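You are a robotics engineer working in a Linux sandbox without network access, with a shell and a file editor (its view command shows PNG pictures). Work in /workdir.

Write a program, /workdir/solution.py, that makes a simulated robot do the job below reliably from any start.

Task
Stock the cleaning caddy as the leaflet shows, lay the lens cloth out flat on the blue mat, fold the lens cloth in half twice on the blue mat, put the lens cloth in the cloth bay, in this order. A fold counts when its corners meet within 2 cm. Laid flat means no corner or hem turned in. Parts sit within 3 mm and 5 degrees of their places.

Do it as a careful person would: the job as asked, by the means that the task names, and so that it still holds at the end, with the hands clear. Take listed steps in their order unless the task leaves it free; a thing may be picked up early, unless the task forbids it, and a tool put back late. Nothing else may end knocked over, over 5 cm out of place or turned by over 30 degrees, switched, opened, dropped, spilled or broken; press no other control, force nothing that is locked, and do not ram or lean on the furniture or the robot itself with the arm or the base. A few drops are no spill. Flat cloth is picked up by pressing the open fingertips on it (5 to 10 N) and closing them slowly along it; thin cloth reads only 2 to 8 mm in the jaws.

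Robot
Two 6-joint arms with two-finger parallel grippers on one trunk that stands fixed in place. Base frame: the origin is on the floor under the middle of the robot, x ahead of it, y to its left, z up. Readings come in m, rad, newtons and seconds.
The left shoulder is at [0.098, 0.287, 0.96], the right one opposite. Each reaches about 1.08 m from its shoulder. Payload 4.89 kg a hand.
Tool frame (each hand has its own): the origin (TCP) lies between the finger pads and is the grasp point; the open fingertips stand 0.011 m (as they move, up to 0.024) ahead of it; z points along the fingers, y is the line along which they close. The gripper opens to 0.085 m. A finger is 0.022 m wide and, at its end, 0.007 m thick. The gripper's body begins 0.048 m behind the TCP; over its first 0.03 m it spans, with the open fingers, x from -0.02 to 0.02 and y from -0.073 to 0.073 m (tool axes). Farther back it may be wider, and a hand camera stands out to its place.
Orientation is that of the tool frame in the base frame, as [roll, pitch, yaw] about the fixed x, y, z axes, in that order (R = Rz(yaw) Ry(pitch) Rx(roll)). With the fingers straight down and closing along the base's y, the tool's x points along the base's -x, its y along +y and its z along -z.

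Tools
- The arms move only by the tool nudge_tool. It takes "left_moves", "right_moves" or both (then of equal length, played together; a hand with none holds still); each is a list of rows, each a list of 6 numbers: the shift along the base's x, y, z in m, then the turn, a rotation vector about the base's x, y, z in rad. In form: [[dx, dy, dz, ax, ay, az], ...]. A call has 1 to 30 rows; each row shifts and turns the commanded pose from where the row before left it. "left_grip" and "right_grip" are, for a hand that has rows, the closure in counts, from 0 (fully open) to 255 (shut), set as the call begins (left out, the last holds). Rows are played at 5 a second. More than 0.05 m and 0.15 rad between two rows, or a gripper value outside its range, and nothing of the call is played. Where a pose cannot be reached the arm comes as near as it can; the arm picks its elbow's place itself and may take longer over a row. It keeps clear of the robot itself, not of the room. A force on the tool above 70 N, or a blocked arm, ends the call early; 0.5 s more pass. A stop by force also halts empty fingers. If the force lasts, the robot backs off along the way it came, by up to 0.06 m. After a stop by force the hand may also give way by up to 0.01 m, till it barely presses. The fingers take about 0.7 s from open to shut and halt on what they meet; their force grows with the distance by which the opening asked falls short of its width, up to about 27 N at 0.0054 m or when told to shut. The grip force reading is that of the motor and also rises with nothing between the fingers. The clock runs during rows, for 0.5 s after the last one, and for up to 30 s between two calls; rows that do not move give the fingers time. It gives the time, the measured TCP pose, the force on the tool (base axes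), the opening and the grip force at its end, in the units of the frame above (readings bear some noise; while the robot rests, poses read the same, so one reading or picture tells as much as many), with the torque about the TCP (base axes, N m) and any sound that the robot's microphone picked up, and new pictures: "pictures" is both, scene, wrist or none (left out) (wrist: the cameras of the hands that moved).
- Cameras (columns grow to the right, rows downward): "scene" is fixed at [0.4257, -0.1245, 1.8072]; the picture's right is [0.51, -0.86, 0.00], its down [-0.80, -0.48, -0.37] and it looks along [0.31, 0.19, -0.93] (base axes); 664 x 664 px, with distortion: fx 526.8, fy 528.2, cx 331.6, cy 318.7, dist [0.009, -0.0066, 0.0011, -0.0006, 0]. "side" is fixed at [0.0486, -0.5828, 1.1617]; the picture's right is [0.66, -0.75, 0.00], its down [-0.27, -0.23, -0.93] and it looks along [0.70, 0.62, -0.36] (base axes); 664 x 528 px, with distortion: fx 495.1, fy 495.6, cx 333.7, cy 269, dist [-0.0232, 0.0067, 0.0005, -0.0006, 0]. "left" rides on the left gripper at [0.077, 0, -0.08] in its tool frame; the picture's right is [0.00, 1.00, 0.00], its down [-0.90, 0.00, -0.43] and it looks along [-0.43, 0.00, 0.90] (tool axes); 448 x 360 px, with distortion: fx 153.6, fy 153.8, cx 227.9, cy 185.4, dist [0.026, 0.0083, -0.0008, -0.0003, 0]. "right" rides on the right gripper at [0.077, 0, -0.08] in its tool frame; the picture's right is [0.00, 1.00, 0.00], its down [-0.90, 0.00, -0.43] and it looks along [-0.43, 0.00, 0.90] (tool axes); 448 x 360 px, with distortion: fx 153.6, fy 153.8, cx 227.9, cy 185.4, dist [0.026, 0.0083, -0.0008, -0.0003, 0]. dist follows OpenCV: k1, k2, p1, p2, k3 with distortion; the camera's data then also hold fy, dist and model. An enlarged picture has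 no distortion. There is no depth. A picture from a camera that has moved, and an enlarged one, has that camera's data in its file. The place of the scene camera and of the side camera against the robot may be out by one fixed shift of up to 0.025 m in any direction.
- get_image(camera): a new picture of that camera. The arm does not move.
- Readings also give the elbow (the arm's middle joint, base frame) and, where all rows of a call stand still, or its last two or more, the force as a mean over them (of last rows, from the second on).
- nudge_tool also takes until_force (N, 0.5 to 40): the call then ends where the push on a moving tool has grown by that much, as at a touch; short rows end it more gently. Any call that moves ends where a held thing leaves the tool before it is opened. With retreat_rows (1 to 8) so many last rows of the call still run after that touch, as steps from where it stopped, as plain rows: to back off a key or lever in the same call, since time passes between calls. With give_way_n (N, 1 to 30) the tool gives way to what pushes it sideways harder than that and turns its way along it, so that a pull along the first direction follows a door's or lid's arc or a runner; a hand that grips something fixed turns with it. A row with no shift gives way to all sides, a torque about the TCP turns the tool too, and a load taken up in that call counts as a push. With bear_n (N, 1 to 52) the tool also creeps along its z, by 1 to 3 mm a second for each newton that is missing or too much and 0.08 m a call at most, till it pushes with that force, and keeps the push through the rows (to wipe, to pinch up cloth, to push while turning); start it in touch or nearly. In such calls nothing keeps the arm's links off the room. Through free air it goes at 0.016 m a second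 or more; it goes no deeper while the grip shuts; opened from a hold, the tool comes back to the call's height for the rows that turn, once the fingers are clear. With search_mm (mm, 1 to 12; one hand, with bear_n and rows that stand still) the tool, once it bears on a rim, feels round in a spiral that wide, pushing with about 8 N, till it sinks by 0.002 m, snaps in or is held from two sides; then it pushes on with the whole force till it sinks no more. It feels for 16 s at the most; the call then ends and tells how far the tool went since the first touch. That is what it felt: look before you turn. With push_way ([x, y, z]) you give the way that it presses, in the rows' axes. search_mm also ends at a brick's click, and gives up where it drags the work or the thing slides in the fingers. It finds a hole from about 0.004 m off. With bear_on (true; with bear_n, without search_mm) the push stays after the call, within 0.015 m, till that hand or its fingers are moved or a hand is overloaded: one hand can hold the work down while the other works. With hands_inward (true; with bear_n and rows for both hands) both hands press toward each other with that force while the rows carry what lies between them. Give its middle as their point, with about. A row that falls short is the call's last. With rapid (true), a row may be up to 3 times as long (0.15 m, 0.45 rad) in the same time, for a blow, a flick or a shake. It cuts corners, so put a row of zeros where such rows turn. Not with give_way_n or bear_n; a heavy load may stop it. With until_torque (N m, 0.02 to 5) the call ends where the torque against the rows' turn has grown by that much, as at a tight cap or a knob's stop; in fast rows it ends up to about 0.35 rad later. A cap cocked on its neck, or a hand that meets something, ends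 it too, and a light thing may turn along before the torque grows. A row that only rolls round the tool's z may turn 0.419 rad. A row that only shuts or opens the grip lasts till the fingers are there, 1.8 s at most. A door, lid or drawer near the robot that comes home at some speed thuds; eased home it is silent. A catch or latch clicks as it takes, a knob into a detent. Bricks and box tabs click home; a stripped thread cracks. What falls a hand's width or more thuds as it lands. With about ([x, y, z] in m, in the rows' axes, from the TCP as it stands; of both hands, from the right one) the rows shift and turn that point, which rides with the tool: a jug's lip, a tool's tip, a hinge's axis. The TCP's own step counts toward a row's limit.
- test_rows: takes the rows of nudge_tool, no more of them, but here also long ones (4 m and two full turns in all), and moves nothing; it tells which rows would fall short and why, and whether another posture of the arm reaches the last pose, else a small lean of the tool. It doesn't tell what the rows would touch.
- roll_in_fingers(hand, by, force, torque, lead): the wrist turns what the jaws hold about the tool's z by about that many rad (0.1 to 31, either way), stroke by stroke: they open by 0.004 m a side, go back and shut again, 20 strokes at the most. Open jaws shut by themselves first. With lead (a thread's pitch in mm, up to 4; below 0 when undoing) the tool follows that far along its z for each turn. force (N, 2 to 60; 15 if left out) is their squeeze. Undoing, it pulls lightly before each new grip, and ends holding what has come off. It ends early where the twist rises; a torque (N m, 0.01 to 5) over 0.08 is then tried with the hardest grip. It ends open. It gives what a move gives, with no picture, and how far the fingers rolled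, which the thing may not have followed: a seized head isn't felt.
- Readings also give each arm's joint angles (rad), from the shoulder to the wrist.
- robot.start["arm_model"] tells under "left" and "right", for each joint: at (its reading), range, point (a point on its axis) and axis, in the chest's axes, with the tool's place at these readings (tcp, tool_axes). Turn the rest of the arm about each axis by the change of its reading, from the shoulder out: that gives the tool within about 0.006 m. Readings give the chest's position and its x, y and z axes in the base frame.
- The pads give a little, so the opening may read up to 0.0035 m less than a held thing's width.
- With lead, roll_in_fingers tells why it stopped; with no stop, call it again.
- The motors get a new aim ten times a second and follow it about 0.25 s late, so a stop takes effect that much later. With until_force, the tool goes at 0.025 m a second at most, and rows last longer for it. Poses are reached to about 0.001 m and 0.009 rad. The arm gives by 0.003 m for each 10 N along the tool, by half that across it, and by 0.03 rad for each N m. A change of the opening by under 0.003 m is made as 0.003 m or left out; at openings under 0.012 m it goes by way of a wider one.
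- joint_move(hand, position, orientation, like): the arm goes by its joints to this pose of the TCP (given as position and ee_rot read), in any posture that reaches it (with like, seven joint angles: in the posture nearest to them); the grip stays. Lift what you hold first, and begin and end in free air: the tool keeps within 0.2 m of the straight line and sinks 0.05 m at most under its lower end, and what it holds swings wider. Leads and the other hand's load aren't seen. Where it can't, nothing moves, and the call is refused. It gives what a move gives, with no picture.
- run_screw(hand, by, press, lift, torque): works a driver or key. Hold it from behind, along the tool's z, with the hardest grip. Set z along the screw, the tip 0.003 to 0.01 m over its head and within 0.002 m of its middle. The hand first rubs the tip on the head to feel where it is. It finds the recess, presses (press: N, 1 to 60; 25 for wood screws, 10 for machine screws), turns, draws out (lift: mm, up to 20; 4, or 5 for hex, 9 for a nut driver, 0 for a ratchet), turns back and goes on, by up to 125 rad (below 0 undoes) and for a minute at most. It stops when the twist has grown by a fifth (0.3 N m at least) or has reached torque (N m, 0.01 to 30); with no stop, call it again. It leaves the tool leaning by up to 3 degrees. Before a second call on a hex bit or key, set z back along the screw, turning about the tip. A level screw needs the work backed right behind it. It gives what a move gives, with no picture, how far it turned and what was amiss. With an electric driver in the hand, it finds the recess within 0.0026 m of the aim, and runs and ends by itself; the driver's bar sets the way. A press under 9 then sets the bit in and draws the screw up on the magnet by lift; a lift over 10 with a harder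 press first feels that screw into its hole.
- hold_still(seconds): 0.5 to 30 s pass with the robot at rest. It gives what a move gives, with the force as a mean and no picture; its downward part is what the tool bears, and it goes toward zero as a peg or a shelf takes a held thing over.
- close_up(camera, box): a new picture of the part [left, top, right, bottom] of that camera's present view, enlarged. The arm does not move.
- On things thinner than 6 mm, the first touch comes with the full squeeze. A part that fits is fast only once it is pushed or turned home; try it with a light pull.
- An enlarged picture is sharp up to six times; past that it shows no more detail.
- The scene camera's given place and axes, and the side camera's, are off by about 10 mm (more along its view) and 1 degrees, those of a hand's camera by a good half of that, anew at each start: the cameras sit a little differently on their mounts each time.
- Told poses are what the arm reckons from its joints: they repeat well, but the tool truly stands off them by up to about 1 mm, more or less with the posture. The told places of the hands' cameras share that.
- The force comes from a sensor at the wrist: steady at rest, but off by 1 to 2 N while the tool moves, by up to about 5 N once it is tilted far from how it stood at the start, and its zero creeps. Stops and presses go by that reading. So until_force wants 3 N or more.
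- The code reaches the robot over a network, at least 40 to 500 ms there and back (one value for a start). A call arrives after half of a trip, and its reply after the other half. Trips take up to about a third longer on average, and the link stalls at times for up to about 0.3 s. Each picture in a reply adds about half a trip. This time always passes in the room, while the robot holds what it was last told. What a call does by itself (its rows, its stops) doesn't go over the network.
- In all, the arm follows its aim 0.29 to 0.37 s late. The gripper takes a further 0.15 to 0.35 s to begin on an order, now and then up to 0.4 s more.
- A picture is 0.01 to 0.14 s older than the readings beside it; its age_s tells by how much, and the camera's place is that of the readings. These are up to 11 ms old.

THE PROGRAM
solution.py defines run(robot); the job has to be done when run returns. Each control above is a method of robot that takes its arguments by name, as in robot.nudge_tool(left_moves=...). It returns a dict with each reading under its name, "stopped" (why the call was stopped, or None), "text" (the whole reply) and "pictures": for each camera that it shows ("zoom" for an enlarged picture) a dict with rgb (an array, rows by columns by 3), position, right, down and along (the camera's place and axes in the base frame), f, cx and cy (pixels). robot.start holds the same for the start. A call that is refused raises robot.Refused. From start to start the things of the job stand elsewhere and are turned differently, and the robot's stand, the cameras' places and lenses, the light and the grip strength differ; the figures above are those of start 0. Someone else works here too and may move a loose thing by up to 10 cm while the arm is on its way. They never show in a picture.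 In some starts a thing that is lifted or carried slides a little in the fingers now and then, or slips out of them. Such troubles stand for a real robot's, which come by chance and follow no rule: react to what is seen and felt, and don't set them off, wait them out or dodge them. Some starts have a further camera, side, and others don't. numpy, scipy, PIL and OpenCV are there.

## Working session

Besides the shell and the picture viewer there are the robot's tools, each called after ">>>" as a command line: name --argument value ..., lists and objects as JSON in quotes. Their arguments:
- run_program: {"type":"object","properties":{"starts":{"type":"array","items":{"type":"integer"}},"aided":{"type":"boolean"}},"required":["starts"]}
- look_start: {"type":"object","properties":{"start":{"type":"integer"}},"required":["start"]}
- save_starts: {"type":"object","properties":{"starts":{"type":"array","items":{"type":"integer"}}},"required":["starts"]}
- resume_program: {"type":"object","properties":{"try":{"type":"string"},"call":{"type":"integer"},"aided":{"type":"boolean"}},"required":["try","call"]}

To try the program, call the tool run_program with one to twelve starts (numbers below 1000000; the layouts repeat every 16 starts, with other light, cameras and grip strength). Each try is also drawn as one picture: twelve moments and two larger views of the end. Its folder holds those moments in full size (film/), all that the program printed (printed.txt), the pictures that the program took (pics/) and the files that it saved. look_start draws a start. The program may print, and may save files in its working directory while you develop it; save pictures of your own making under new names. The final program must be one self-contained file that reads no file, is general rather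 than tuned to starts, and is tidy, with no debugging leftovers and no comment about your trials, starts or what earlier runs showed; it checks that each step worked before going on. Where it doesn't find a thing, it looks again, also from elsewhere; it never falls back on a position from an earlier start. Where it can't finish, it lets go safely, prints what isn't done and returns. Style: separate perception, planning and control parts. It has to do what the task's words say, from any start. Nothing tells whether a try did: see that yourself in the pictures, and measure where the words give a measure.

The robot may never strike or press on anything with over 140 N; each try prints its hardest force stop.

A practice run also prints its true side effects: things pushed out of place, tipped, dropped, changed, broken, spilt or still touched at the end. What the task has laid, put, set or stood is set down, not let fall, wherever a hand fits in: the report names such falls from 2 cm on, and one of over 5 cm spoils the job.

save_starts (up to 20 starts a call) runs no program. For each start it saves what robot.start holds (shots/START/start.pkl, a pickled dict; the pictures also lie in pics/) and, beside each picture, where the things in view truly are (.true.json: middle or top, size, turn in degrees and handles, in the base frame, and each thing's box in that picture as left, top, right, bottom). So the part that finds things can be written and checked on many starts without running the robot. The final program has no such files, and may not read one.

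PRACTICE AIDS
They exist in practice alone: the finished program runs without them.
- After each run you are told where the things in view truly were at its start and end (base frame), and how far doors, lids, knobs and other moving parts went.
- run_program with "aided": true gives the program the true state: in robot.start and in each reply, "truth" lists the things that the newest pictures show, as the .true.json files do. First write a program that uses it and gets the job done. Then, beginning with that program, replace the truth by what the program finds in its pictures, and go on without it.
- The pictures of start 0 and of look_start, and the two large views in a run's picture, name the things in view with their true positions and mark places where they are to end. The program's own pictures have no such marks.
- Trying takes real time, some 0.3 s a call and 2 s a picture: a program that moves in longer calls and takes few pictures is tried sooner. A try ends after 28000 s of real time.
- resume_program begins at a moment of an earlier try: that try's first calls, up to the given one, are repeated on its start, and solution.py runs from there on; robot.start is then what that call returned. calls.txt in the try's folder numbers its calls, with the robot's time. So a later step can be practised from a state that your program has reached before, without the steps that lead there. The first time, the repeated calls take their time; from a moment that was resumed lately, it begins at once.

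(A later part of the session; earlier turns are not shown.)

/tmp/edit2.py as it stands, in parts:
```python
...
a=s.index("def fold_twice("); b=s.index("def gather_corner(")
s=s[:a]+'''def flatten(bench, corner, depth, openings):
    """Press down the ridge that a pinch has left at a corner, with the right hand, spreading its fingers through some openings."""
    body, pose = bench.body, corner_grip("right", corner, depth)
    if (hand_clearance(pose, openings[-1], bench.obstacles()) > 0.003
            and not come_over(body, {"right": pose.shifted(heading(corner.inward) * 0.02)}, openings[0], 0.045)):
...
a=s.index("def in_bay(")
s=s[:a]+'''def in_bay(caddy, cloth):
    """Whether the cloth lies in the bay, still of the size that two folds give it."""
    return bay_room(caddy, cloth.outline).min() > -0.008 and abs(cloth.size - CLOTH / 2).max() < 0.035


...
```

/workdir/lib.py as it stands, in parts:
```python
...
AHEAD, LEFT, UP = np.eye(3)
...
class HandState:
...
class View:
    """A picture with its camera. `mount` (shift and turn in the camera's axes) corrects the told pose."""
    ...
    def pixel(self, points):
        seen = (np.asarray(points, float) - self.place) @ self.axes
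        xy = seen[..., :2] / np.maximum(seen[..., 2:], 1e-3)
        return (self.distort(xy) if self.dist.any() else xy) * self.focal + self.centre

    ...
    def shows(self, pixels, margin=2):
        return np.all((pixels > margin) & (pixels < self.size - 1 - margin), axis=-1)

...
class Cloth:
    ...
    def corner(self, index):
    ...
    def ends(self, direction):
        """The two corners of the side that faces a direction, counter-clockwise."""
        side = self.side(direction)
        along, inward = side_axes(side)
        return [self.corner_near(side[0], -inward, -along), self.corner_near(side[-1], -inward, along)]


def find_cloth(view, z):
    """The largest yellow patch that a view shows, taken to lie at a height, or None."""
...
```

```bash
cd /workdir && for s in 194 195 197 199 201; do echo "== $s"; grep -v "clearance\|seated\|stock_part\|^     \[\|corners$\|take_corner\|overhang\|tip z\| caddy 0\." runs/052_start$s/log.txt | sed 's/chords.*size/size/; s/rel B: //' | cut -c1-150 | sed -n '/handle_cloth/,$p'; done
```

```text
== 194
[141 224] > handle_cloth
[145 231]  > move_caddy
[176 339] t1 x spread 0.309 open 0.35 size [0.224 0.246] flat False 
[176 339]  > open_by_flap
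   PINCH True [0.0025] Al[14  8 -9]
[198 386] t2 x spread 0.405 open 0.46 size [0.217 0.277] flat False 
   PINCH True [0.002] Br[-2 -1  9]
[220 479] t3 r1 spread 0.932 open 0.99 size [0.307 0.309] flat True 
[220 479]  > smooth
[235 516] t4 r1 spread 0.930 open 0.99 size [0.305 0.309] flat True 
[235 516]  > smooth
[250 553] t5 r1 spread 0.937 open 0.99 size [0.3   0.314] flat True 
[250 553]  > fold_once
   PINCH True [0.0025, 0.0025] Dl[ 0 14  1] Cr[  0 -14   5]
   hem off [-0.009  0.007  0.   ] width 0.286
[273 605] t6 f1 spread 0.468 open 0.51 size [0.156 0.306] flat False 
GAP f1   D-A (  3   4   7) C-B (  1   2   2)
[273 605]  > flatten
[283 630]  > fold_again
   PINCH True [0.0027, 0.0027] Ar[-16 -19  11] Dr[-15 -16  11]
[295 651] t7 f1 spread 0.449 open 0.5 size [0.158 0.291] flat False 
GAP f1   D-A (  1   3   1) C-B ( -9 -10   6)
[303 668] t8 f2 spread 0.242 open 0.27 size [0.152 0.158] flat False 
GAP f2   C (  4  -5   8) D (  6   0   9) A (  9  -2  13) zB 1 max xy 9 xyz 16
[303 668]  > flatten
[315 691] t9 f2 spread 0.242 open 0.28 size [0.151 0.158] flat False 
GAP f2   C (  4  -5   7) D (  6  -1   6) A ( 11  -1   7) zB 1 max xy 11 xyz 13
[318 694]  > move_caddy
[349 820] t10 f2 spread 0.242 open 0.28 size [0.151 0.158] flat False 
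GAP f2   C (  4  -5   7) D (  6  -1   6) A ( 11  -1   7) zB 1 max xy 11 xyz 13
[349 820]  > lift_folded
   PINCH True [0.0053] Ar[ 13 -16  28] Br[  8 -10   7] Cr[ 11 -19   9] Dr[ 12 -15  16]
   PINCH True [0.0085]
[379 883]  > lay_in_bay
[387 902] t11 bay spread 0.209 open 0.24 size [0.146 0.161] flat False room 0.011
GAP bay  C (  7  -5   6) D (  7  -2  10) A (  8  -7  22) zB 4 max xy 11 xyz 24
[390 905]  > tidy_in_bay
[390 905]   > flatten
[400 925]   > flatten
[414 950] t12 bay spread 0.230 open 0.26 size [0.156 0.158] flat False room -0.001
GAP bay  C ( 16   1   1) D ( 15   1   3) A ( 22   5  11) zB 4 max xy 23 xyz 25
[414 950]   > flatten
[426 974] t13 bay spread 0.227 open 0.26 size [0.148 0.159] flat False room 0.007
GAP bay  C ( 15   0   0) D ( 14   0   2) A ( 16  -2   5) zB 4 max xy 16 xyz 17
END [976.1, 427]
== 195
[153 314] > handle_cloth
[157 321]  > move_caddy
[174 376] t1 x spread 0.314 open 0.35 size [0.226 0.248] flat False 
[174 376]  > open_by_flap
   PINCH True [0.0024] Al[14 11 -2]
[196 418] t2 x spread 0.402 open 0.45 size [0.223 0.281] flat False 
   PINCH True [0.0024] Br[-1  0 -6]
[226 514] t3 r1 spread 0.912 open 0.97 size [0.296 0.314] flat True 
[226 514]  > smooth
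[241 547] t4 r1 spread 0.917 open 0.98 size [0.303 0.305] flat True 
[241 547]  > smooth
[256 580] t5 r1 spread 0.948 open 1.0 size [0.305 0.314] flat True 
[256 580]  > fold_once
   PINCH True [0.0024, 0.0021] Dl[-1 15  0] Cr[  1 -12   1]
   hem off [-0.009  0.006  0.   ] width 0.290
[278 638] t6 f1 spread 0.472 open 0.52 size [0.156 0.305] flat False 
GAP f1   D-A (  6   1   4) C-B (  0   4   0)
[278 638]  > flatten
[288 664]  > fold_again
   PINCH True [0.0024, 0.0024] Ar[-16 -14   9] Dr[-15 -13  10]
[300 685] t7 f1 spread 0.469 open 0.51 size [0.159 0.3  ] flat False 
GAP f1   D-A (  1   1   1) C-B ( -6  -4  12)
[308 704] t8 f2 spread 0.244 open 0.28 size [0.154 0.158] flat False 
GAP f2   C (  1  -6   5) D (  2  -2  12) A (  5  -4  16) zB 1 max xy 6 xyz 17
[308 704]  > flatten
[320 780] t9 f2 spread 0.244 open 0.28 size [0.154 0.158] flat False 
GAP f2   C (  1  -7   4) D (  2  -2   9) A (  5  -4  12) zB 1 max xy 7 xyz 14
[323 783]  > move_caddy
[340 821] t10 f2 spread 0.245 open 0.28 size [0.154 0.158] flat False 
GAP f2   C (  1  -7   4) D (  2  -2   9) A (  5  -4  12) zB 1 max xy 7 xyz 14
[340 821]  > lift_folded
   PINCH True [0.006] Ar[ 11 -13  22] Br[  6 -10  -1] Cr[  9 -18  12] Dr[ 11 -11  16]
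   PINCH True [0.0039]
[370 890]  > lay_in_bay
[378 910] t11 bay spread 0.212 open 0.24 size [0.145 0.162] flat False room 0.006
GAP bay  C ( -2 -19  12) D ( -1 -16  12) A ( -6 -25  31) zB 4 max xy 26 xyz 40
[381 914]  > tidy_in_bay
[381 914]   > flatten
[391 936]   > flatten
[405 964] t12 bay spread 0.224 open 0.26 size [0.149 0.16 ] flat False room 0.010
GAP bay  C ( -2 -15   5) D (  1  -8   5) A ( -3 -15  13) zB 4 max xy 15 xyz 20
[405 964]   > flatten
[417 990] t13 bay spread 0.225 open 0.26 size [0.149 0.16 ] flat False room 0.010
GAP bay  C ( -2 -16   4) D (  2  -8   4) A ( -3 -15  12) zB 4 max xy 16 xyz 19
END [992.5, 418]
== 197
[139 204] > handle_cloth
[143 212]  > move_caddy
[168 315] t1 x spread 0.311 open 0.35 size [0.225 0.247] flat False 
[168 315]  > open_by_flap
   PINCH True [0.0025] Al[8 7 8]
[190 369] t2 x spread 0.436 open 0.48 size [0.225 0.282] flat False 
   PINCH True [0.002] Br[-1  0  8]
[212 434] t3 r1 spread 0.940 open 1.0 size [0.3   0.315] flat True 
[212 434]  > fold_once
   PINCH True [0.0025, 0.0025] Dl[ 0 17 -1] Cr[ -1 -12  -1]
   hem off [-0.008  0.003  0.   ] width 0.289
[234 522] t4 f1 spread 0.476 open 0.52 size [0.153 0.312] flat False 
GAP f1   D-A (  4  -5   3) C-B (  4   5   3)
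[234 522]  > flatten
[244 546]  > fold_again
   PINCH True [0.0027, 0.0027] Ar[-16 -11   9] Dr[-17 -14  11]
[256 564] t5 f1 spread 0.470 open 0.52 size [0.162 0.293] flat False 
GAP f1   D-A ( -1  -2   2) C-B (  1  -6   0)
[264 582] t6 f2 spread 0.248 open 0.27 size [0.154 0.162] flat False 
GAP f2   C (  2  -8   0) D (  1  -5  10) A (  1  -3  14) zB 3 max xy 8 xyz 15
[264 582]  > flatten
[276 605] t7 f2 spread 0.247 open 0.27 size [0.152 0.163] flat False 
GAP f2   C (  2  -8   0) D (  1  -5   8) A (  1  -2  12) zB 1 max xy 8 xyz 13
[282 620]  > fetch_cloth
[285 622] t8 bay spread 0.249 open 0.27 size [0.153 0.164] flat False room -0.019
GAP bay  C (  2  -8   0) D (  1  -5   8) A (  1  -2  12) zB 1 max xy 8 xyz 13
   PINCH True [0.0025]
[298 653]   > trail_out
[307 676] t9 f2 spread 0.157 open 0.2 size [0.124 0.156] flat False 
GAP f2   C ( 57 -14  -8) D ( 13 -45  -7) A ( -6 -70  -4) zB 7 max xy 84 xyz 84
[329 738]  > move_caddy
== 199
[175 296] > handle_cloth
[179 302]  > move_caddy
[196 349] t1 x spread 0.313 open 0.35 size [0.226 0.248] flat False 
[196 349]  > open_by_flap
   PINCH True [0.0027] Al[14 13 -3]
[222 403] t2 x spread 0.337 open 0.39 size [0.226 0.229] flat False 
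   PINCH True [0.0017] Br[8 3 5]
== 201
[141 214] > handle_cloth
[145 220]  > move_caddy
[162 262] t1 x spread 0.313 open 0.35 size [0.225 0.249] flat False 
[162 262]  > open_by_flap
[174 280] t2 x spread 0.313 open 0.35 size [0.225 0.249] flat False 
[174 280]  > open_by_flap
[186 300] t3 x spread 0.313 open 0.35 size [0.225 0.249] flat False 
[186 300]  > open_by_diagonal
   PINCH True [0.0045] Al[28 12 -7]
[193 316]   > trail_out
[199 332] t4 x spread 0.420 open 0.46 size [0.222 0.272] flat False 
   PINCH True [0.0025] Cl[  3 -15  19]
[208 353]   > trail_out
[214 369] t5 x spread 0.270 open 0.33 size [0.104 0.37 ] flat False 
   [220 386] stopped: stopped in row 2 (right hand): the held thing left the tool; the commanded pose is now the measured 
   PINCH False [0.0355]
[223 390]  > trail_out
[233 416] t6 x spread 0.372 open 0.43 size [0.166 0.384] flat False 
[233 416]  > open_by_diagonal
   PINCH True [0.0025] Cl[-8 27 13]
[240 436]   > trail_out
[245 450] t7 x spread 0.326 open 0.37 size [0.137 0.375] flat False 
   PINCH True [0.002] Al[ 3 -9  5]
[254 465]   > trail_out
[260 481] t8 x spread 0.327 open 0.37 size [0.132 0.367] flat False 
   PINCH True [0.004] Cl[ -4 -15  14]
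[269 505]   > trail_out
[275 522] t9 x spread 0.361 open 0.41 size [0.131 0.385] flat False 
   PINCH True [0.0032] Ar[  0 -10   0]
[291 558] t10 x spread 0.390 open 0.47 size [0.235 0.288] flat False 
   PINCH True [0.0027] Dr[37  1 12]
   [300 582] stopped: stopped in row 6 (right hand): the held thing left the tool; the commanded pose is now the measured 
   follow failed [0.004, 0.0]
[301 587]  > trail_out
[311 623] t11 x spread 0.352 open 0.41 size [0.126 0.408] flat False 
[311 623]  > open_by_diagonal
   PINCH True [0.0032] Cl[-2 19  9]
[318 638]   > trail_out
[323 652] t12 x spread 0.365 open 0.42 size [0.143 0.386] flat False 
   PINCH True [0.0027] Ar[  3 -23   5]
[339 687] t13 x spread 0.375 open 0.44 size [0.187 0.358] flat False 
   [345 704] stopped: stopped in row 2 (right hand): the held thing left the tool; the commanded pose is now the measured 
   PINCH False [0.0355]
[352 713] t14 x spread 0.332 open 0.4 size [0.183 0.357] flat False 
   PINCH True [0.002] Dr[ 47   0 -17]
[369 754] t15 r1 spread 0.798 open 0.84 size [0.281 0.297] flat False 
[369 754]  > lay_again
   PINCH True [0.0015, 0.0025] Bl[ 3 -3  3] Ar[-6 -5 15]
[387 791] t16 r1 spread 0.895 open 0.95 size [0.299 0.303] flat True 
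[387 791]  > smooth
[402 820] t17 r1 spread 0.902 open 0.96 size [0.296 0.308] flat True 
[402 820]  > smooth
[417 850] t18 x spread 0.379 open 0.44 size [0.143 0.352] flat False 
[417 850]  > open_by_diagonal
   PINCH True [0.0032] Cl[  6  45 -10]
[424 867]   > trail_out
[430 882] t19 x spread 0.328 open 0.38 size [0.141 0.339] flat False 
   PINCH True [0.0025] Al[ -2 -21   9]
[439 903]   > trail_out
[445 920] t20 x spread 0.256 open 0.3 size [0.1   0.389] flat False 
   PINCH True [0.0035] Cr[ -4 -18   4]
[461 955] t21 x spread 0.357 open 0.43 size [0.168 0.342] flat False 
   PINCH True [0.002] Br[36 -8  4] Dr[30  4 -2]
[478 990] t22 r1 spread 0.731 open 0.78 size [0.279 0.293] flat False 
[478 990]  > lay_again
   [484 1004] stopped: stopped in row 1 (right hand): the held thing left the tool; the commanded pose is now the measured 
   PINCH True [0.0015, 0.0025] Dl[ 8 -5  0] Ar[6 7 8]
[496 1030] t23 r1 spread 0.871 open 0.93 size [0.298 0.307] flat False 
[496 1030]  > smooth
[511 1056] t24 r1 spread 0.921 open 0.98 size [0.301 0.317] flat True 
[511 1056]  > smooth
[526 1082] t25 r1 spread 0.923 open 0.98 size [0.298 0.309] flat True 
[526 1082]  > fold_once
   PINCH True [0.0025, 0.01] Cl[-1 13  2] Br[ -4 -10   2]
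   hem off [-0.001  0.015  0.   ] width 0.288
   hem off [0.    0.014 0.   ] width 0.289
[553 1134] t26 f1 spread 0.459 open 0.5 size [0.146 0.313] flat False 
GAP f1   D-A (-299   7  10) C-B (-282   5   5)
[553 1134]  > flatten
[563 1156]  > fold_again
   PINCH True [0.0035, 0.0027] Cr[-25  -8  16] Dr[-11 -20   8]
[575 1180] t27 f1 spread 0.443 open 0.48 size [0.15  0.308] flat False 
GAP f1   D-A (-295  -4  43) C-B (-286   3  49)
   [579] text: clock: 1189.4 left_position: [0.8113, 0.0619, 0.8211] left_ee_rot: [-2.695, 0.033, 1.86] left_force: [-0.7, 0.5, -0.7] left_wrist_torqu
[583 1195] t28 f2 spread 0.236 open 0.27 size [0.152 0.154] flat False 
GAP f2   C ( 29  -2   9) D ( 11  -6  12) A ( 22  -7  -2) zB 3 max xy 29 xyz 30
[583 1195]  > flatten
[595 1216] t29 f2 spread 0.236 open 0.27 size [0.153 0.154] flat False 
GAP f2   C ( 28  -6   4) D (  9  -9   6) A ( 23  -6  -3) zB 4 max xy 29 xyz 29
[598 1218]  > move_caddy
[615 1248] t30 f2 spread 0.237 open 0.27 size [0.153 0.155] flat False 
GAP f2   C ( 28  -6   4) D (  9  -9   6) A ( 23  -6  -3) zB 4 max xy 29 xyz 29
[615 1248]  > lift_folded
   PINCH True [0.004] Ar[ 11 -10   8] Br[-11   8   3] Cr[ 12 -11  16] Dr[ 3 -5 25]
   PINCH True [0.0065]
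[645 1304]  > lay_in_bay
[653 1321] t31 bay spread 0.184 open 0.22 size [0.14  0.147] flat False room 0.012
GAP bay  C ( 25 -22  10) D ( 12 -18  13) A ( 23 -11  -1) zB 11 max xy 33 xyz 35
[656 1324]  > tidy_in_bay
[656 1324]   > flatten
[666 1340]   > flatten
[680 1362] t32 bay spread 0.210 open 0.24 size [0.149 0.15 ] flat False room -0.000
GAP bay  C ( 26 -19   6) D (  8 -21   8) A ( 22  -7   0) zB 4 max xy 32 xyz 33
[680 1362]   > flatten
[692 1383] t33 bay spread 0.216 open 0.24 size [0.149 0.151] flat False room 0.000
GAP bay  C ( 24 -24   4) D (  5 -24   1) A ( 23  -8   0) zB 4 max xy 34 xyz 34
END [1384.8, 693]
```

```bash
cd /workdir && grep -n " caddy 0\.\| caddy 1\." runs/052_start{194,195,197,199}/log.txt | sed 's/runs.052_//' | cut -c1-150; sed -n '/open_by_flap/,/open_by_diagonal/p' runs/052_start201/log.txt | head -40 | cut -c1-150; grep -A8 "open_by_flap" runs/052_start{192,199}/log.txt | cut -c1-170; grep -c clearance runs/052_start*/log.txt; grep -h "seated" runs/052_start*/log.txt | awk '{print}' | cut -c1-90 | sed 's/.*seated//' | grep -v "tilt 0$"; grep -h "not taken\|not put\|held \|MOVED" runs/052_start*/log.txt | cut -c1-100
```

```text
start194/log.txt:2:[18 19]  caddy 0.99 [ 0.8243 -0.4625  0.1247] top 0.7718 err [-0.7 -0.5] 0.1 None
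start194/log.txt:5:[36 58]  caddy 1.00 [ 0.759  -0.0959 -0.0071] top 0.7737 err [-0.   0.1] -0.4 None
start194/log.txt:21:[145 231]  caddy 0.96 [ 0.7589 -0.0959 -0.0081] top 0.7745 err [-0.1  0.1] -0.5 None
start194/log.txt:29:[159 307]  caddy 0.92 [ 0.7966 -0.455  -1.2614] top 0.7721 err [-0.4 -0. ] -0.3 None
start194/log.txt:36:[173 336]  caddy 0.93 [ 0.8302 -0.4547 -1.5517] top 0.7723 err [-0.8 -0.7] 0.1 None
start194/log.txt:78:[318 694]  caddy 0.92 [ 0.8302 -0.4547 -1.5515] top 0.7724 err [-0.8 -0.7] 0.1 None
start194/log.txt:84:[332 790]  caddy 0.93 [ 0.8167 -0.2802 -1.6405] top 0.7734 err [-0.3 -0.2] 0.0 None
start194/log.txt:91:[346 817]  caddy 0.94 [ 0.8234 -0.2847 -1.6034] top 0.7731 err [-0.6 -0.7] 0.1 None
start194/log.txt:100:[390 905]  caddy 0.94 [ 0.8234 -0.2847 -1.6034] top 0.7730 err [-0.6 -0.7] 0.1 None
start195/log.txt:2:[18 23]  caddy 0.98 [ 0.9338 -0.3164  2.8926] top 0.7731 err [-0.2 -1.4] -0.3 None
start195/log.txt:5:[36 61]  caddy 0.98 [ 0.8672 -0.3103  0.0411] top 0.7737 err [-0.8 -0.3] -0.6 None
start195/log.txt:6:[50 94]  caddy 0.99 [ 0.7594 -0.1067  0.0001] top 0.7740 err [ 0.4 -0.7] 0.0 None
start195/log.txt:22:[157 321]  caddy 0.96 [ 0.7594 -0.1066 -0.0004] top 0.7746 err [ 0.4 -0.6] -0.0 None
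start195/log.txt:30:[171 372]  caddy 0.91 [ 0.8243 -0.5066 -1.5505] top 0.7721 err [-1.7 -0.6] 0.2 None
start195/log.txt:73:[323 783]  caddy 0.91 [ 0.8243 -0.5065 -1.5504] top 0.7722 err [-1.7 -0.5] 0.2 None
start195/log.txt:81:[337 817]  caddy 0.91 [ 0.8206 -0.3207 -1.5934] top 0.7724 err [-0.4 -0.7] -0.3 None
start195/log.txt:90:[381 914]  caddy 0.92 [ 0.8206 -0.3207 -1.5933] top 0.7723 err [-0.4 -0.7] -0.3 None
start197/log.txt:2:[18 18]  caddy 0.98 [ 0.7934 -0.2351  2.6204] top 0.7743 err [ 1.4 -0.1] 0.1 None
start197/log.txt:5:[36 55]  caddy 0.99 [ 0.7103 -0.0956  0.0138] top 0.7745 err [0.3 0.4] -0.2 None
start197/log.txt:21:[143 212]  caddy 0.95 [ 0.7103 -0.0955  0.0129] top 0.7750 err [0.3 0.5] -0.3 None
start197/log.txt:29:[165 314]  caddy 0.91 [ 0.7704 -0.4532 -1.4667] top 0.7714 err [ 1.4 -0.2] -0.0 None
start197/log.txt:67:[282 620]  caddy 0.68 [ 0.7415 -0.0651 -3.1302] top 0.7715 err [-27.5 387.9] -95.3 None
start197/log.txt:71:[291 637]  caddy 0.68 [ 0.7414 -0.065  -3.128 ] top 0.7717 err [-27.6 388. ] -95.2 None
start197/log.txt:76:[318 705]  caddy 0.92 [ 0.7703 -0.4531 -1.467 ] top 0.7712 err [ 1.3 -0.1] -0.1 None
start197/log.txt:77:[329 738]  caddy 0.92 [ 0.7705 -0.453  -1.4667] top 0.7711 err [1.5 0. ] -0.0 None
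start199/log.txt:2:[18 17]  caddy 0.99 [ 0.9158 -0.3574  2.9426] top 0.7722 err [ 0.8 -0.4] -0.4 None
start199/log.txt:5:[37 49]  caddy 0.99 [ 0.8791 -0.3584  0.2778] top 0.7730 err [ 1.1 -0.4] -0.1 None
start199/log.txt:6:[51 78]  caddy 1.00 [ 0.7981 -0.126  -0.1206] top 0.7732 err [0.1 0. ] 0.1 None
start199/log.txt:21:[155 232]  caddy 0.99 [ 0.7604 -0.1295 -0.0328] top 0.7739 err [ 0.4 -0.5] 0.1 None
start199/log.txt:22:[158 235]  caddy 0.99 [ 0.7604 -0.1295 -0.0328] top 0.7739 err [ 0.4 -0.5] 0.1 None
start199/log.txt:26:[179 302]  caddy 0.99 [ 0.7604 -0.1295 -0.0332] top 0.7740 err [ 0.4 -0.5] 0.1 None
start199/log.txt:34:[193 346]  caddy 0.93 [ 0.8248 -0.5049 -1.5249] top 0.7716 err [0.8 0.1] -0.4 None
[162 262]  > open_by_flap
[166 270] corners
     [0.9692 0.1837 0.7446] in -157 ang 99 notch 1.46 side 1 [-0.0648 -0.0366] B [-1.8 -0.3  1.6]
     [0.9228 0.3964 0.7535] in -124 ang 106 notch 1.06 side -1 [-0.1337 -0.0448] A [-0.2 -0.6 -2.5]
     [0.8511 0.3906 0.7574] in -22 ang 71 notch 0.31 side 1 [0.0009 0.0075] A 
[170 274] corners
[174 280] t2 x spread 0.313 open 0.35 chords [0.038 0.232 0.249 0.23 ] size [0.225 0.249] flat False 
[174 280]  > open_by_flap
[178 288] corners
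     [0.9691 0.182  0.7426] in -160 ang 105 notch 1.51 side 1 [-0.065  -0.0363] B [-1.9 -2.  -0.4]
     [0.9215 0.3962 0.7562] in -123 ang 100 notch 1.01 side -1 [-0.1291 -0.0442] A [-1.5 -0.8  0.2]
     [0.852  0.3898 0.7602] in -22 ang 74 notch 0.20 side 1 [0.0021 0.0135] A 
[182 292] corners
[186 300] t3 x spread 0.313 open 0.35 chords [0.039 0.231 0.25  0.227] size [0.225 0.249] flat False 
[186 300]  > open_by_diagonal
runs/052_start192/log.txt:[162 271]  > open_by_flap
runs/052_start192/log.txt-[166 279] corners
runs/052_start192/log.txt-     [0.8409 0.1308 0.761 ] in 96 ang 116 notch 0.03 side 1 [-0.038  -0.0016] B 
runs/052_start192/log.txt-     [0.857  0.147  0.7423] in -172 ang 101 notch 1.41 side 1 [-0.0677 -0.0152] B [-3.  -0.  -0.7]
runs/052_start192/log.txt-     [0.8749 0.3671 0.7534] in -144 ang 99 notch 1.10 side -1 [-0.1388 -0.005 ] A [-2.1  0.1 -1.6]
runs/052_start192/log.txt-     [0.8052 0.3788 0.7588] in -35 ang 73 notch 0.22 side 1 [0.0103 0.0213] A 
runs/052_start192/log.txt-[170 283] corners
runs/052_start192/log.txt-     [0.875  0.3661 0.7558] in -144 ang 101 notch 1.17 side -1 [-0.0835 -0.0635] A [-2.  -0.9  0.8]
runs/052_start192/log.txt-[170 283]   > take_corner
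--
runs/052_start199/log.txt:[196 349]  > open_by_flap
runs/052_start199/log.txt-[200 358] corners
runs/052_start199/log.txt-     [0.9201 0.0649 0.7596] in 97 ang 113 notch 0.02 side 1 [-0.0328 -0.0058] B 
runs/052_start199/log.txt-     [0.9362 0.0842 0.7435] in -171 ang 101 notch 1.48 side 1 [-0.0691 -0.0205] B [-2.8  1.2  2.5]
runs/052_start199/log.txt-     [0.9414 0.3015 0.7549] in -141 ang 101 notch 1.11 side -1 [-0.1388 -0.0121] A [-2.6  0.5 -1.1]
runs/052_start199/log.txt-     [0.8711 0.31   0.7602] in -31 ang 75 notch 0.28 side 1 [0.0051 0.0128] A 
runs/052_start199/log.txt-[204 362] corners
runs/052_start199/log.txt-     [0.9421 0.3007 0.7548] in -138 ang 110 notch 1.18 side -1 [-0.0872 -0.0493] A [-1.9 -0.3 -1.2]
runs/052_start199/log.txt-[204 362]   > take_corner
runs/052_start192/log.txt:10
runs/052_start193/log.txt:18
runs/052_start194/log.txt:23
runs/052_start195/log.txt:12
runs/052_start196/log.txt:0
runs/052_start197/log.txt:6
runs/052_start198/log.txt:3
runs/052_start199/log.txt:6
runs/052_start200/log.txt:0
runs/052_start201/log.txt:10
   [178 306] stopped: stopped in row 12 (left hand): the held thing left the tool; the commanded pos
   [330 657] stopped: stopped in row 2 (right hand): the held thing left the tool; the commanded pos
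   [461 959] stopped: stopped in row 1 (right hand): the held thing left the tool; the commanded pos
   [220 386] stopped: stopped in row 2 (right hand): the held thing left the tool; the commanded pos
   [300 582] stopped: stopped in row 6 (right hand): the held thing left the tool; the commanded pos
   [345 704] stopped: stopped in row 2 (right hand): the held thing left the tool; the commanded pos
   [484 1004] stopped: stopped in row 1 (right hand): the held thing left the tool; the commanded po
```

```bash
cd /workdir && cat mg.py; mkdir -p v; python3 - <<'EOF'
import cv2,numpy as np
fs=['052_start192/t2x','052_start192/t14r1','052_start192/t15f1','052_start192/t19f2','052_start192/t22bay','052_start201/t1x','052_start201/t25r1','052_start201/t26f1','052_start201/t30f2','052_start201/t33bay','052_start193/t5r1','052_start193/t6f1','052_start193/t13bay','052_start194/t13bay','052_start195/t13bay']
ims=[cv2.putText(cv2.resize(cv2.imread('runs/'+f+'.png'),(320,320),interpolation=cv2.INTER_AREA),f[9:],(4,14),0,0.5,(0,0,255),1) for f in fs]
cv2.imwrite('v/a.png',np.vstack([np.hstack(ims[i:i+5]) for i in (0,5,10)]))
EOF
```

```text
#!/usr/bin/env python3
"""mg.py out size perrow pattern dirs... : grid"""
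import sys,cv2,numpy as np,glob,re,os
out,H,per,pat=sys.argv[1],int(sys.argv[2]),int(sys.argv[3]),sys.argv[4]; ims=[]
for d in sys.argv[5:]:
  for d in sorted(glob.glob('runs/'+d+'*')):
    for f in sorted([f for f in glob.glob(d+'/[tw][0-9]*.png') if re.search(pat,os.path.basename(f))],key=lambda f:int(re.search(r'/[tw](\d+)',f)[1])):
        i=cv2.imread(f)
        if i.shape[1]>i.shape[0]: k=(i.shape[1]-i.shape[0])//2; i=i[:,k:k+i.shape[0]]
        i=cv2.resize(i,(H,H),interpolation=cv2.INTER_AREA); cv2.putText(i,d[5:].replace('_start','/')+' '+os.path.basename(f)[1:-4],(3,14),0,0.45,(255,0,255),1); ims.append(i)
ims+=[ims[0]*0]*(-len(ims)%per)
cv2.imwrite(out,np.vstack([np.hstack(ims[k:k+per]) for k in range(0,len(ims),per)]))
```

View /workdir/v/a.png

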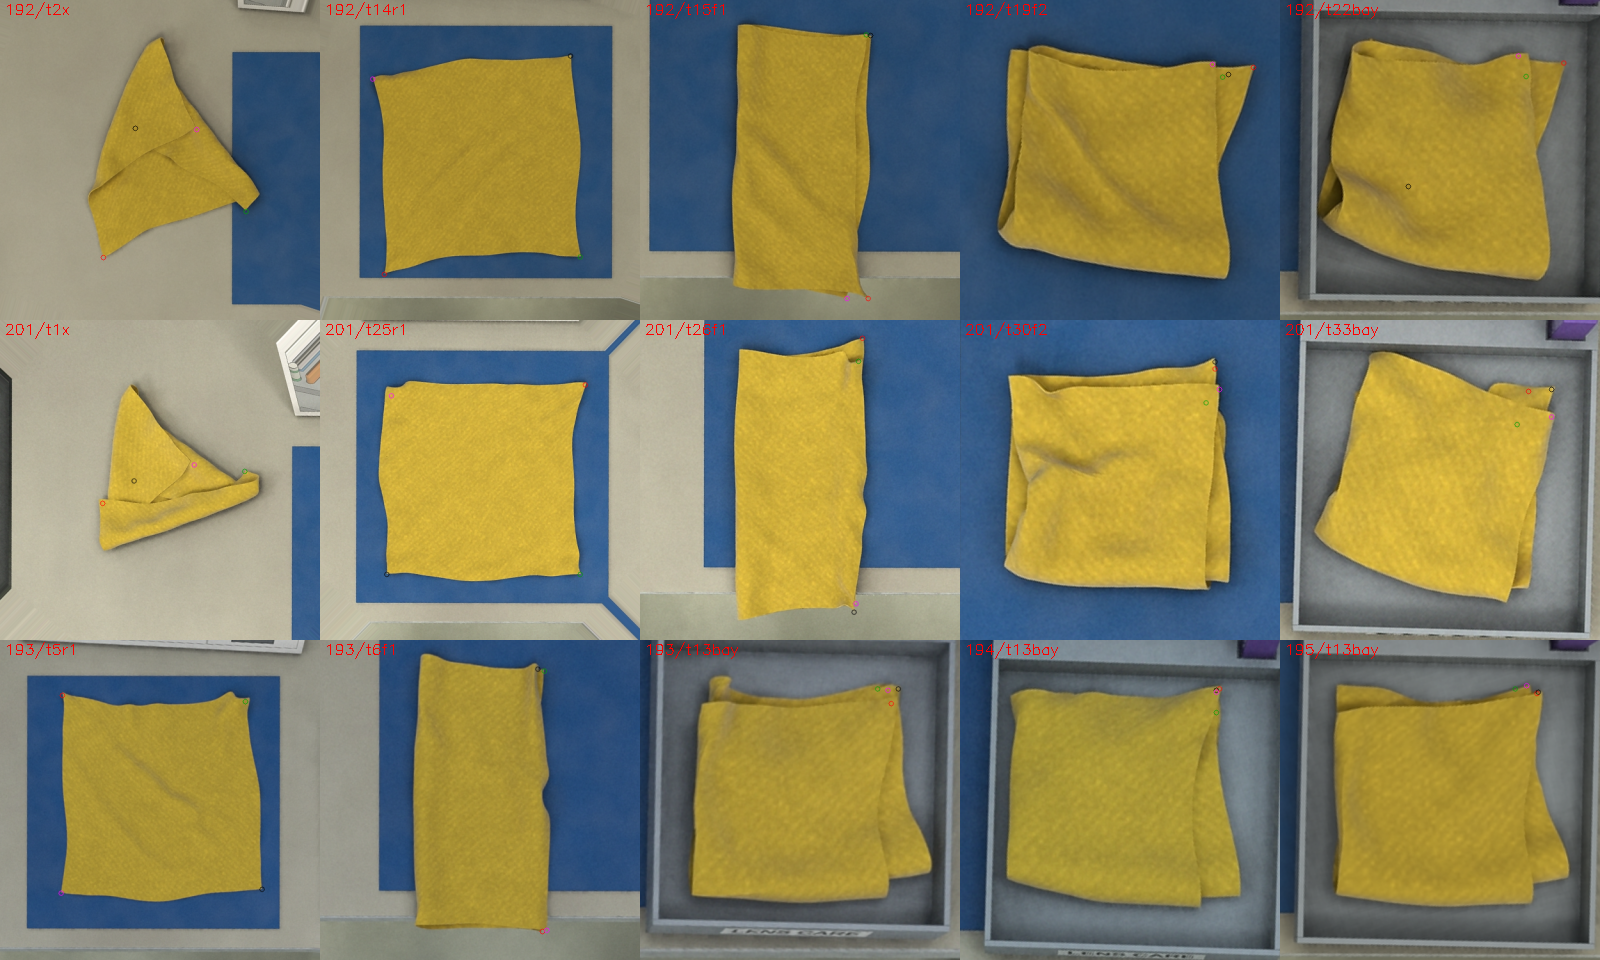

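```bash
cd /workdir && python3 - <<'EOF'
import cv2,numpy as np
fs=['193/t3r1','193/t5r1','194/t3r1','194/t5r1','195/t3r1','195/t5r1','197/t3r1','192/t14r1','201/t25r1']
rows=[]
for f in fs:
    im=cv2.imread('runs/052_start'+f+'.png'); r=[]
    for (y,x) in ((105,105),(105,395),(395,395),(395,105)):
        r.append(cv2.resize(im[y-50:y+50,x-50:x+50],(170,170),interpolation=cv2.INTER_CUBIC))
    rows.append(cv2.putText(np.vstack(r),f,(4,14),0,0.5,(0,0,255),1))
cv2.imwrite('v/a.png',np.hstack(rows))
EOF
cat > /tmp/lv.py <<'EOF'
import sys,os,pickle; sys.path.insert(0,'/workdir')
exec(open('/workdir/lib.py').read())
np.set_printoptions(precision=4, suppress=True, linewidth=170)
def load(run):
    D=pickle.load(open(f'/workdir/runs/{run}/views.pkl','rb')); return D['views'],D['mat']
def mk(v): return View(v,v['mount'],v['hand'] and HandState(*v['hand']))
def own(v): return np.array(v['truth']['lens cloth']['own_corners'])
EOF
cat > /tmp/a1.py <<'EOF'
exec(open('/tmp/lv.py').read())
V,mat=load('052_start201'); ims=[]
for v in V:
    if 163<=v['call']<=170:
        w=mk(v); c=find_cloth(w,0.75); print(v['call'],v['camera'],w.place,own(v)[0],w.pixel(own(v)[0]))
        if c:
            for i in c.tips: k=c.corner(i); print('    ',k.point,round(k.inward,2),round(k.notch,2),w.shows(w.pixel(k.point),10))
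        ims.append(cv2.resize(v['rgb'],(400,320))[:,:,::-1])
cv2.imwrite('/workdir/v/b.png',np.hstack(ims))
V,mat=load('052_start192')
v=[v for v in V if v['call']<=370][-1]; c=find_cloth(mk(v),mat[3]+0.0025); print(c.ends(-AHEAD),own(v))
EOF
python3 /tmp/a1.py
```

```text
164 left [0.9552 0.2387 1.0553] [0.923 0.397 0.756] [122.6093 120.1143]
     [0.9384 0.1605 0.75  ] 0.94 0.12 True
     [0.9574 0.1589 0.75  ] 2.04 -0.0 True
     [0.969  0.1834 0.75  ] -2.82 1.23 True
     [1.059  0.3258 0.75  ] 2.88 0.1 False
     [1.0332 0.3749 0.75  ] -2.18 0.09 False
     [0.9222 0.3989 0.75  ] -2.24 1.04 True
     [0.8483 0.3942 0.75  ] -0.32 0.2 True
166 left [0.9493 0.3889 1.0551] [0.923 0.397 0.756] [139.7169 149.9916]
     [0.9531 0.1521 0.75  ] 1.8 0.0 True
     [0.9685 0.1875 0.75  ] -2.71 1.51 True
     [1.0954 0.3442 0.75  ] 2.99 0.02 True
     [0.9219 0.396  0.75  ] -2.12 0.93 True
     [0.8493 0.3903 0.75  ] -0.44 0.19 True
168 left [0.9206 0.3542 0.9304] [0.923 0.397 0.756] [214.6755 167.7065]
     [0.9216 0.3159 0.75  ] 1.45 0.01 False
     [0.9863 0.3704 0.75  ] 3.02 0.07 False
     [0.9231 0.3969 0.75  ] -2.26 1.27 True
     [0.8658 0.3953 0.75  ] -0.49 0.13 False
170 left [0.9116 0.4414 0.9296] [0.923 0.397 0.756] [231.0236 180.4842]
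     [0.9327 0.3077 0.75  ] 1.68 0.08 False
     [0.9814 0.3799 0.75  ] -2.71 0.07 False
     [0.9215 0.3954 0.75  ] -2.08 0.88 True
     [0.8592 0.3896 0.75  ] -0.4 0.13 False
[array([0.6409, 0.1215, 0.744 ]), array([ 0.6636, -0.1643,  0.744 ])] [[ 0.634  0.127  0.748]
 [ 0.66  -0.167  0.748]
 [ 0.962 -0.152  0.746]
 [ 0.927  0.144  0.748]]
```

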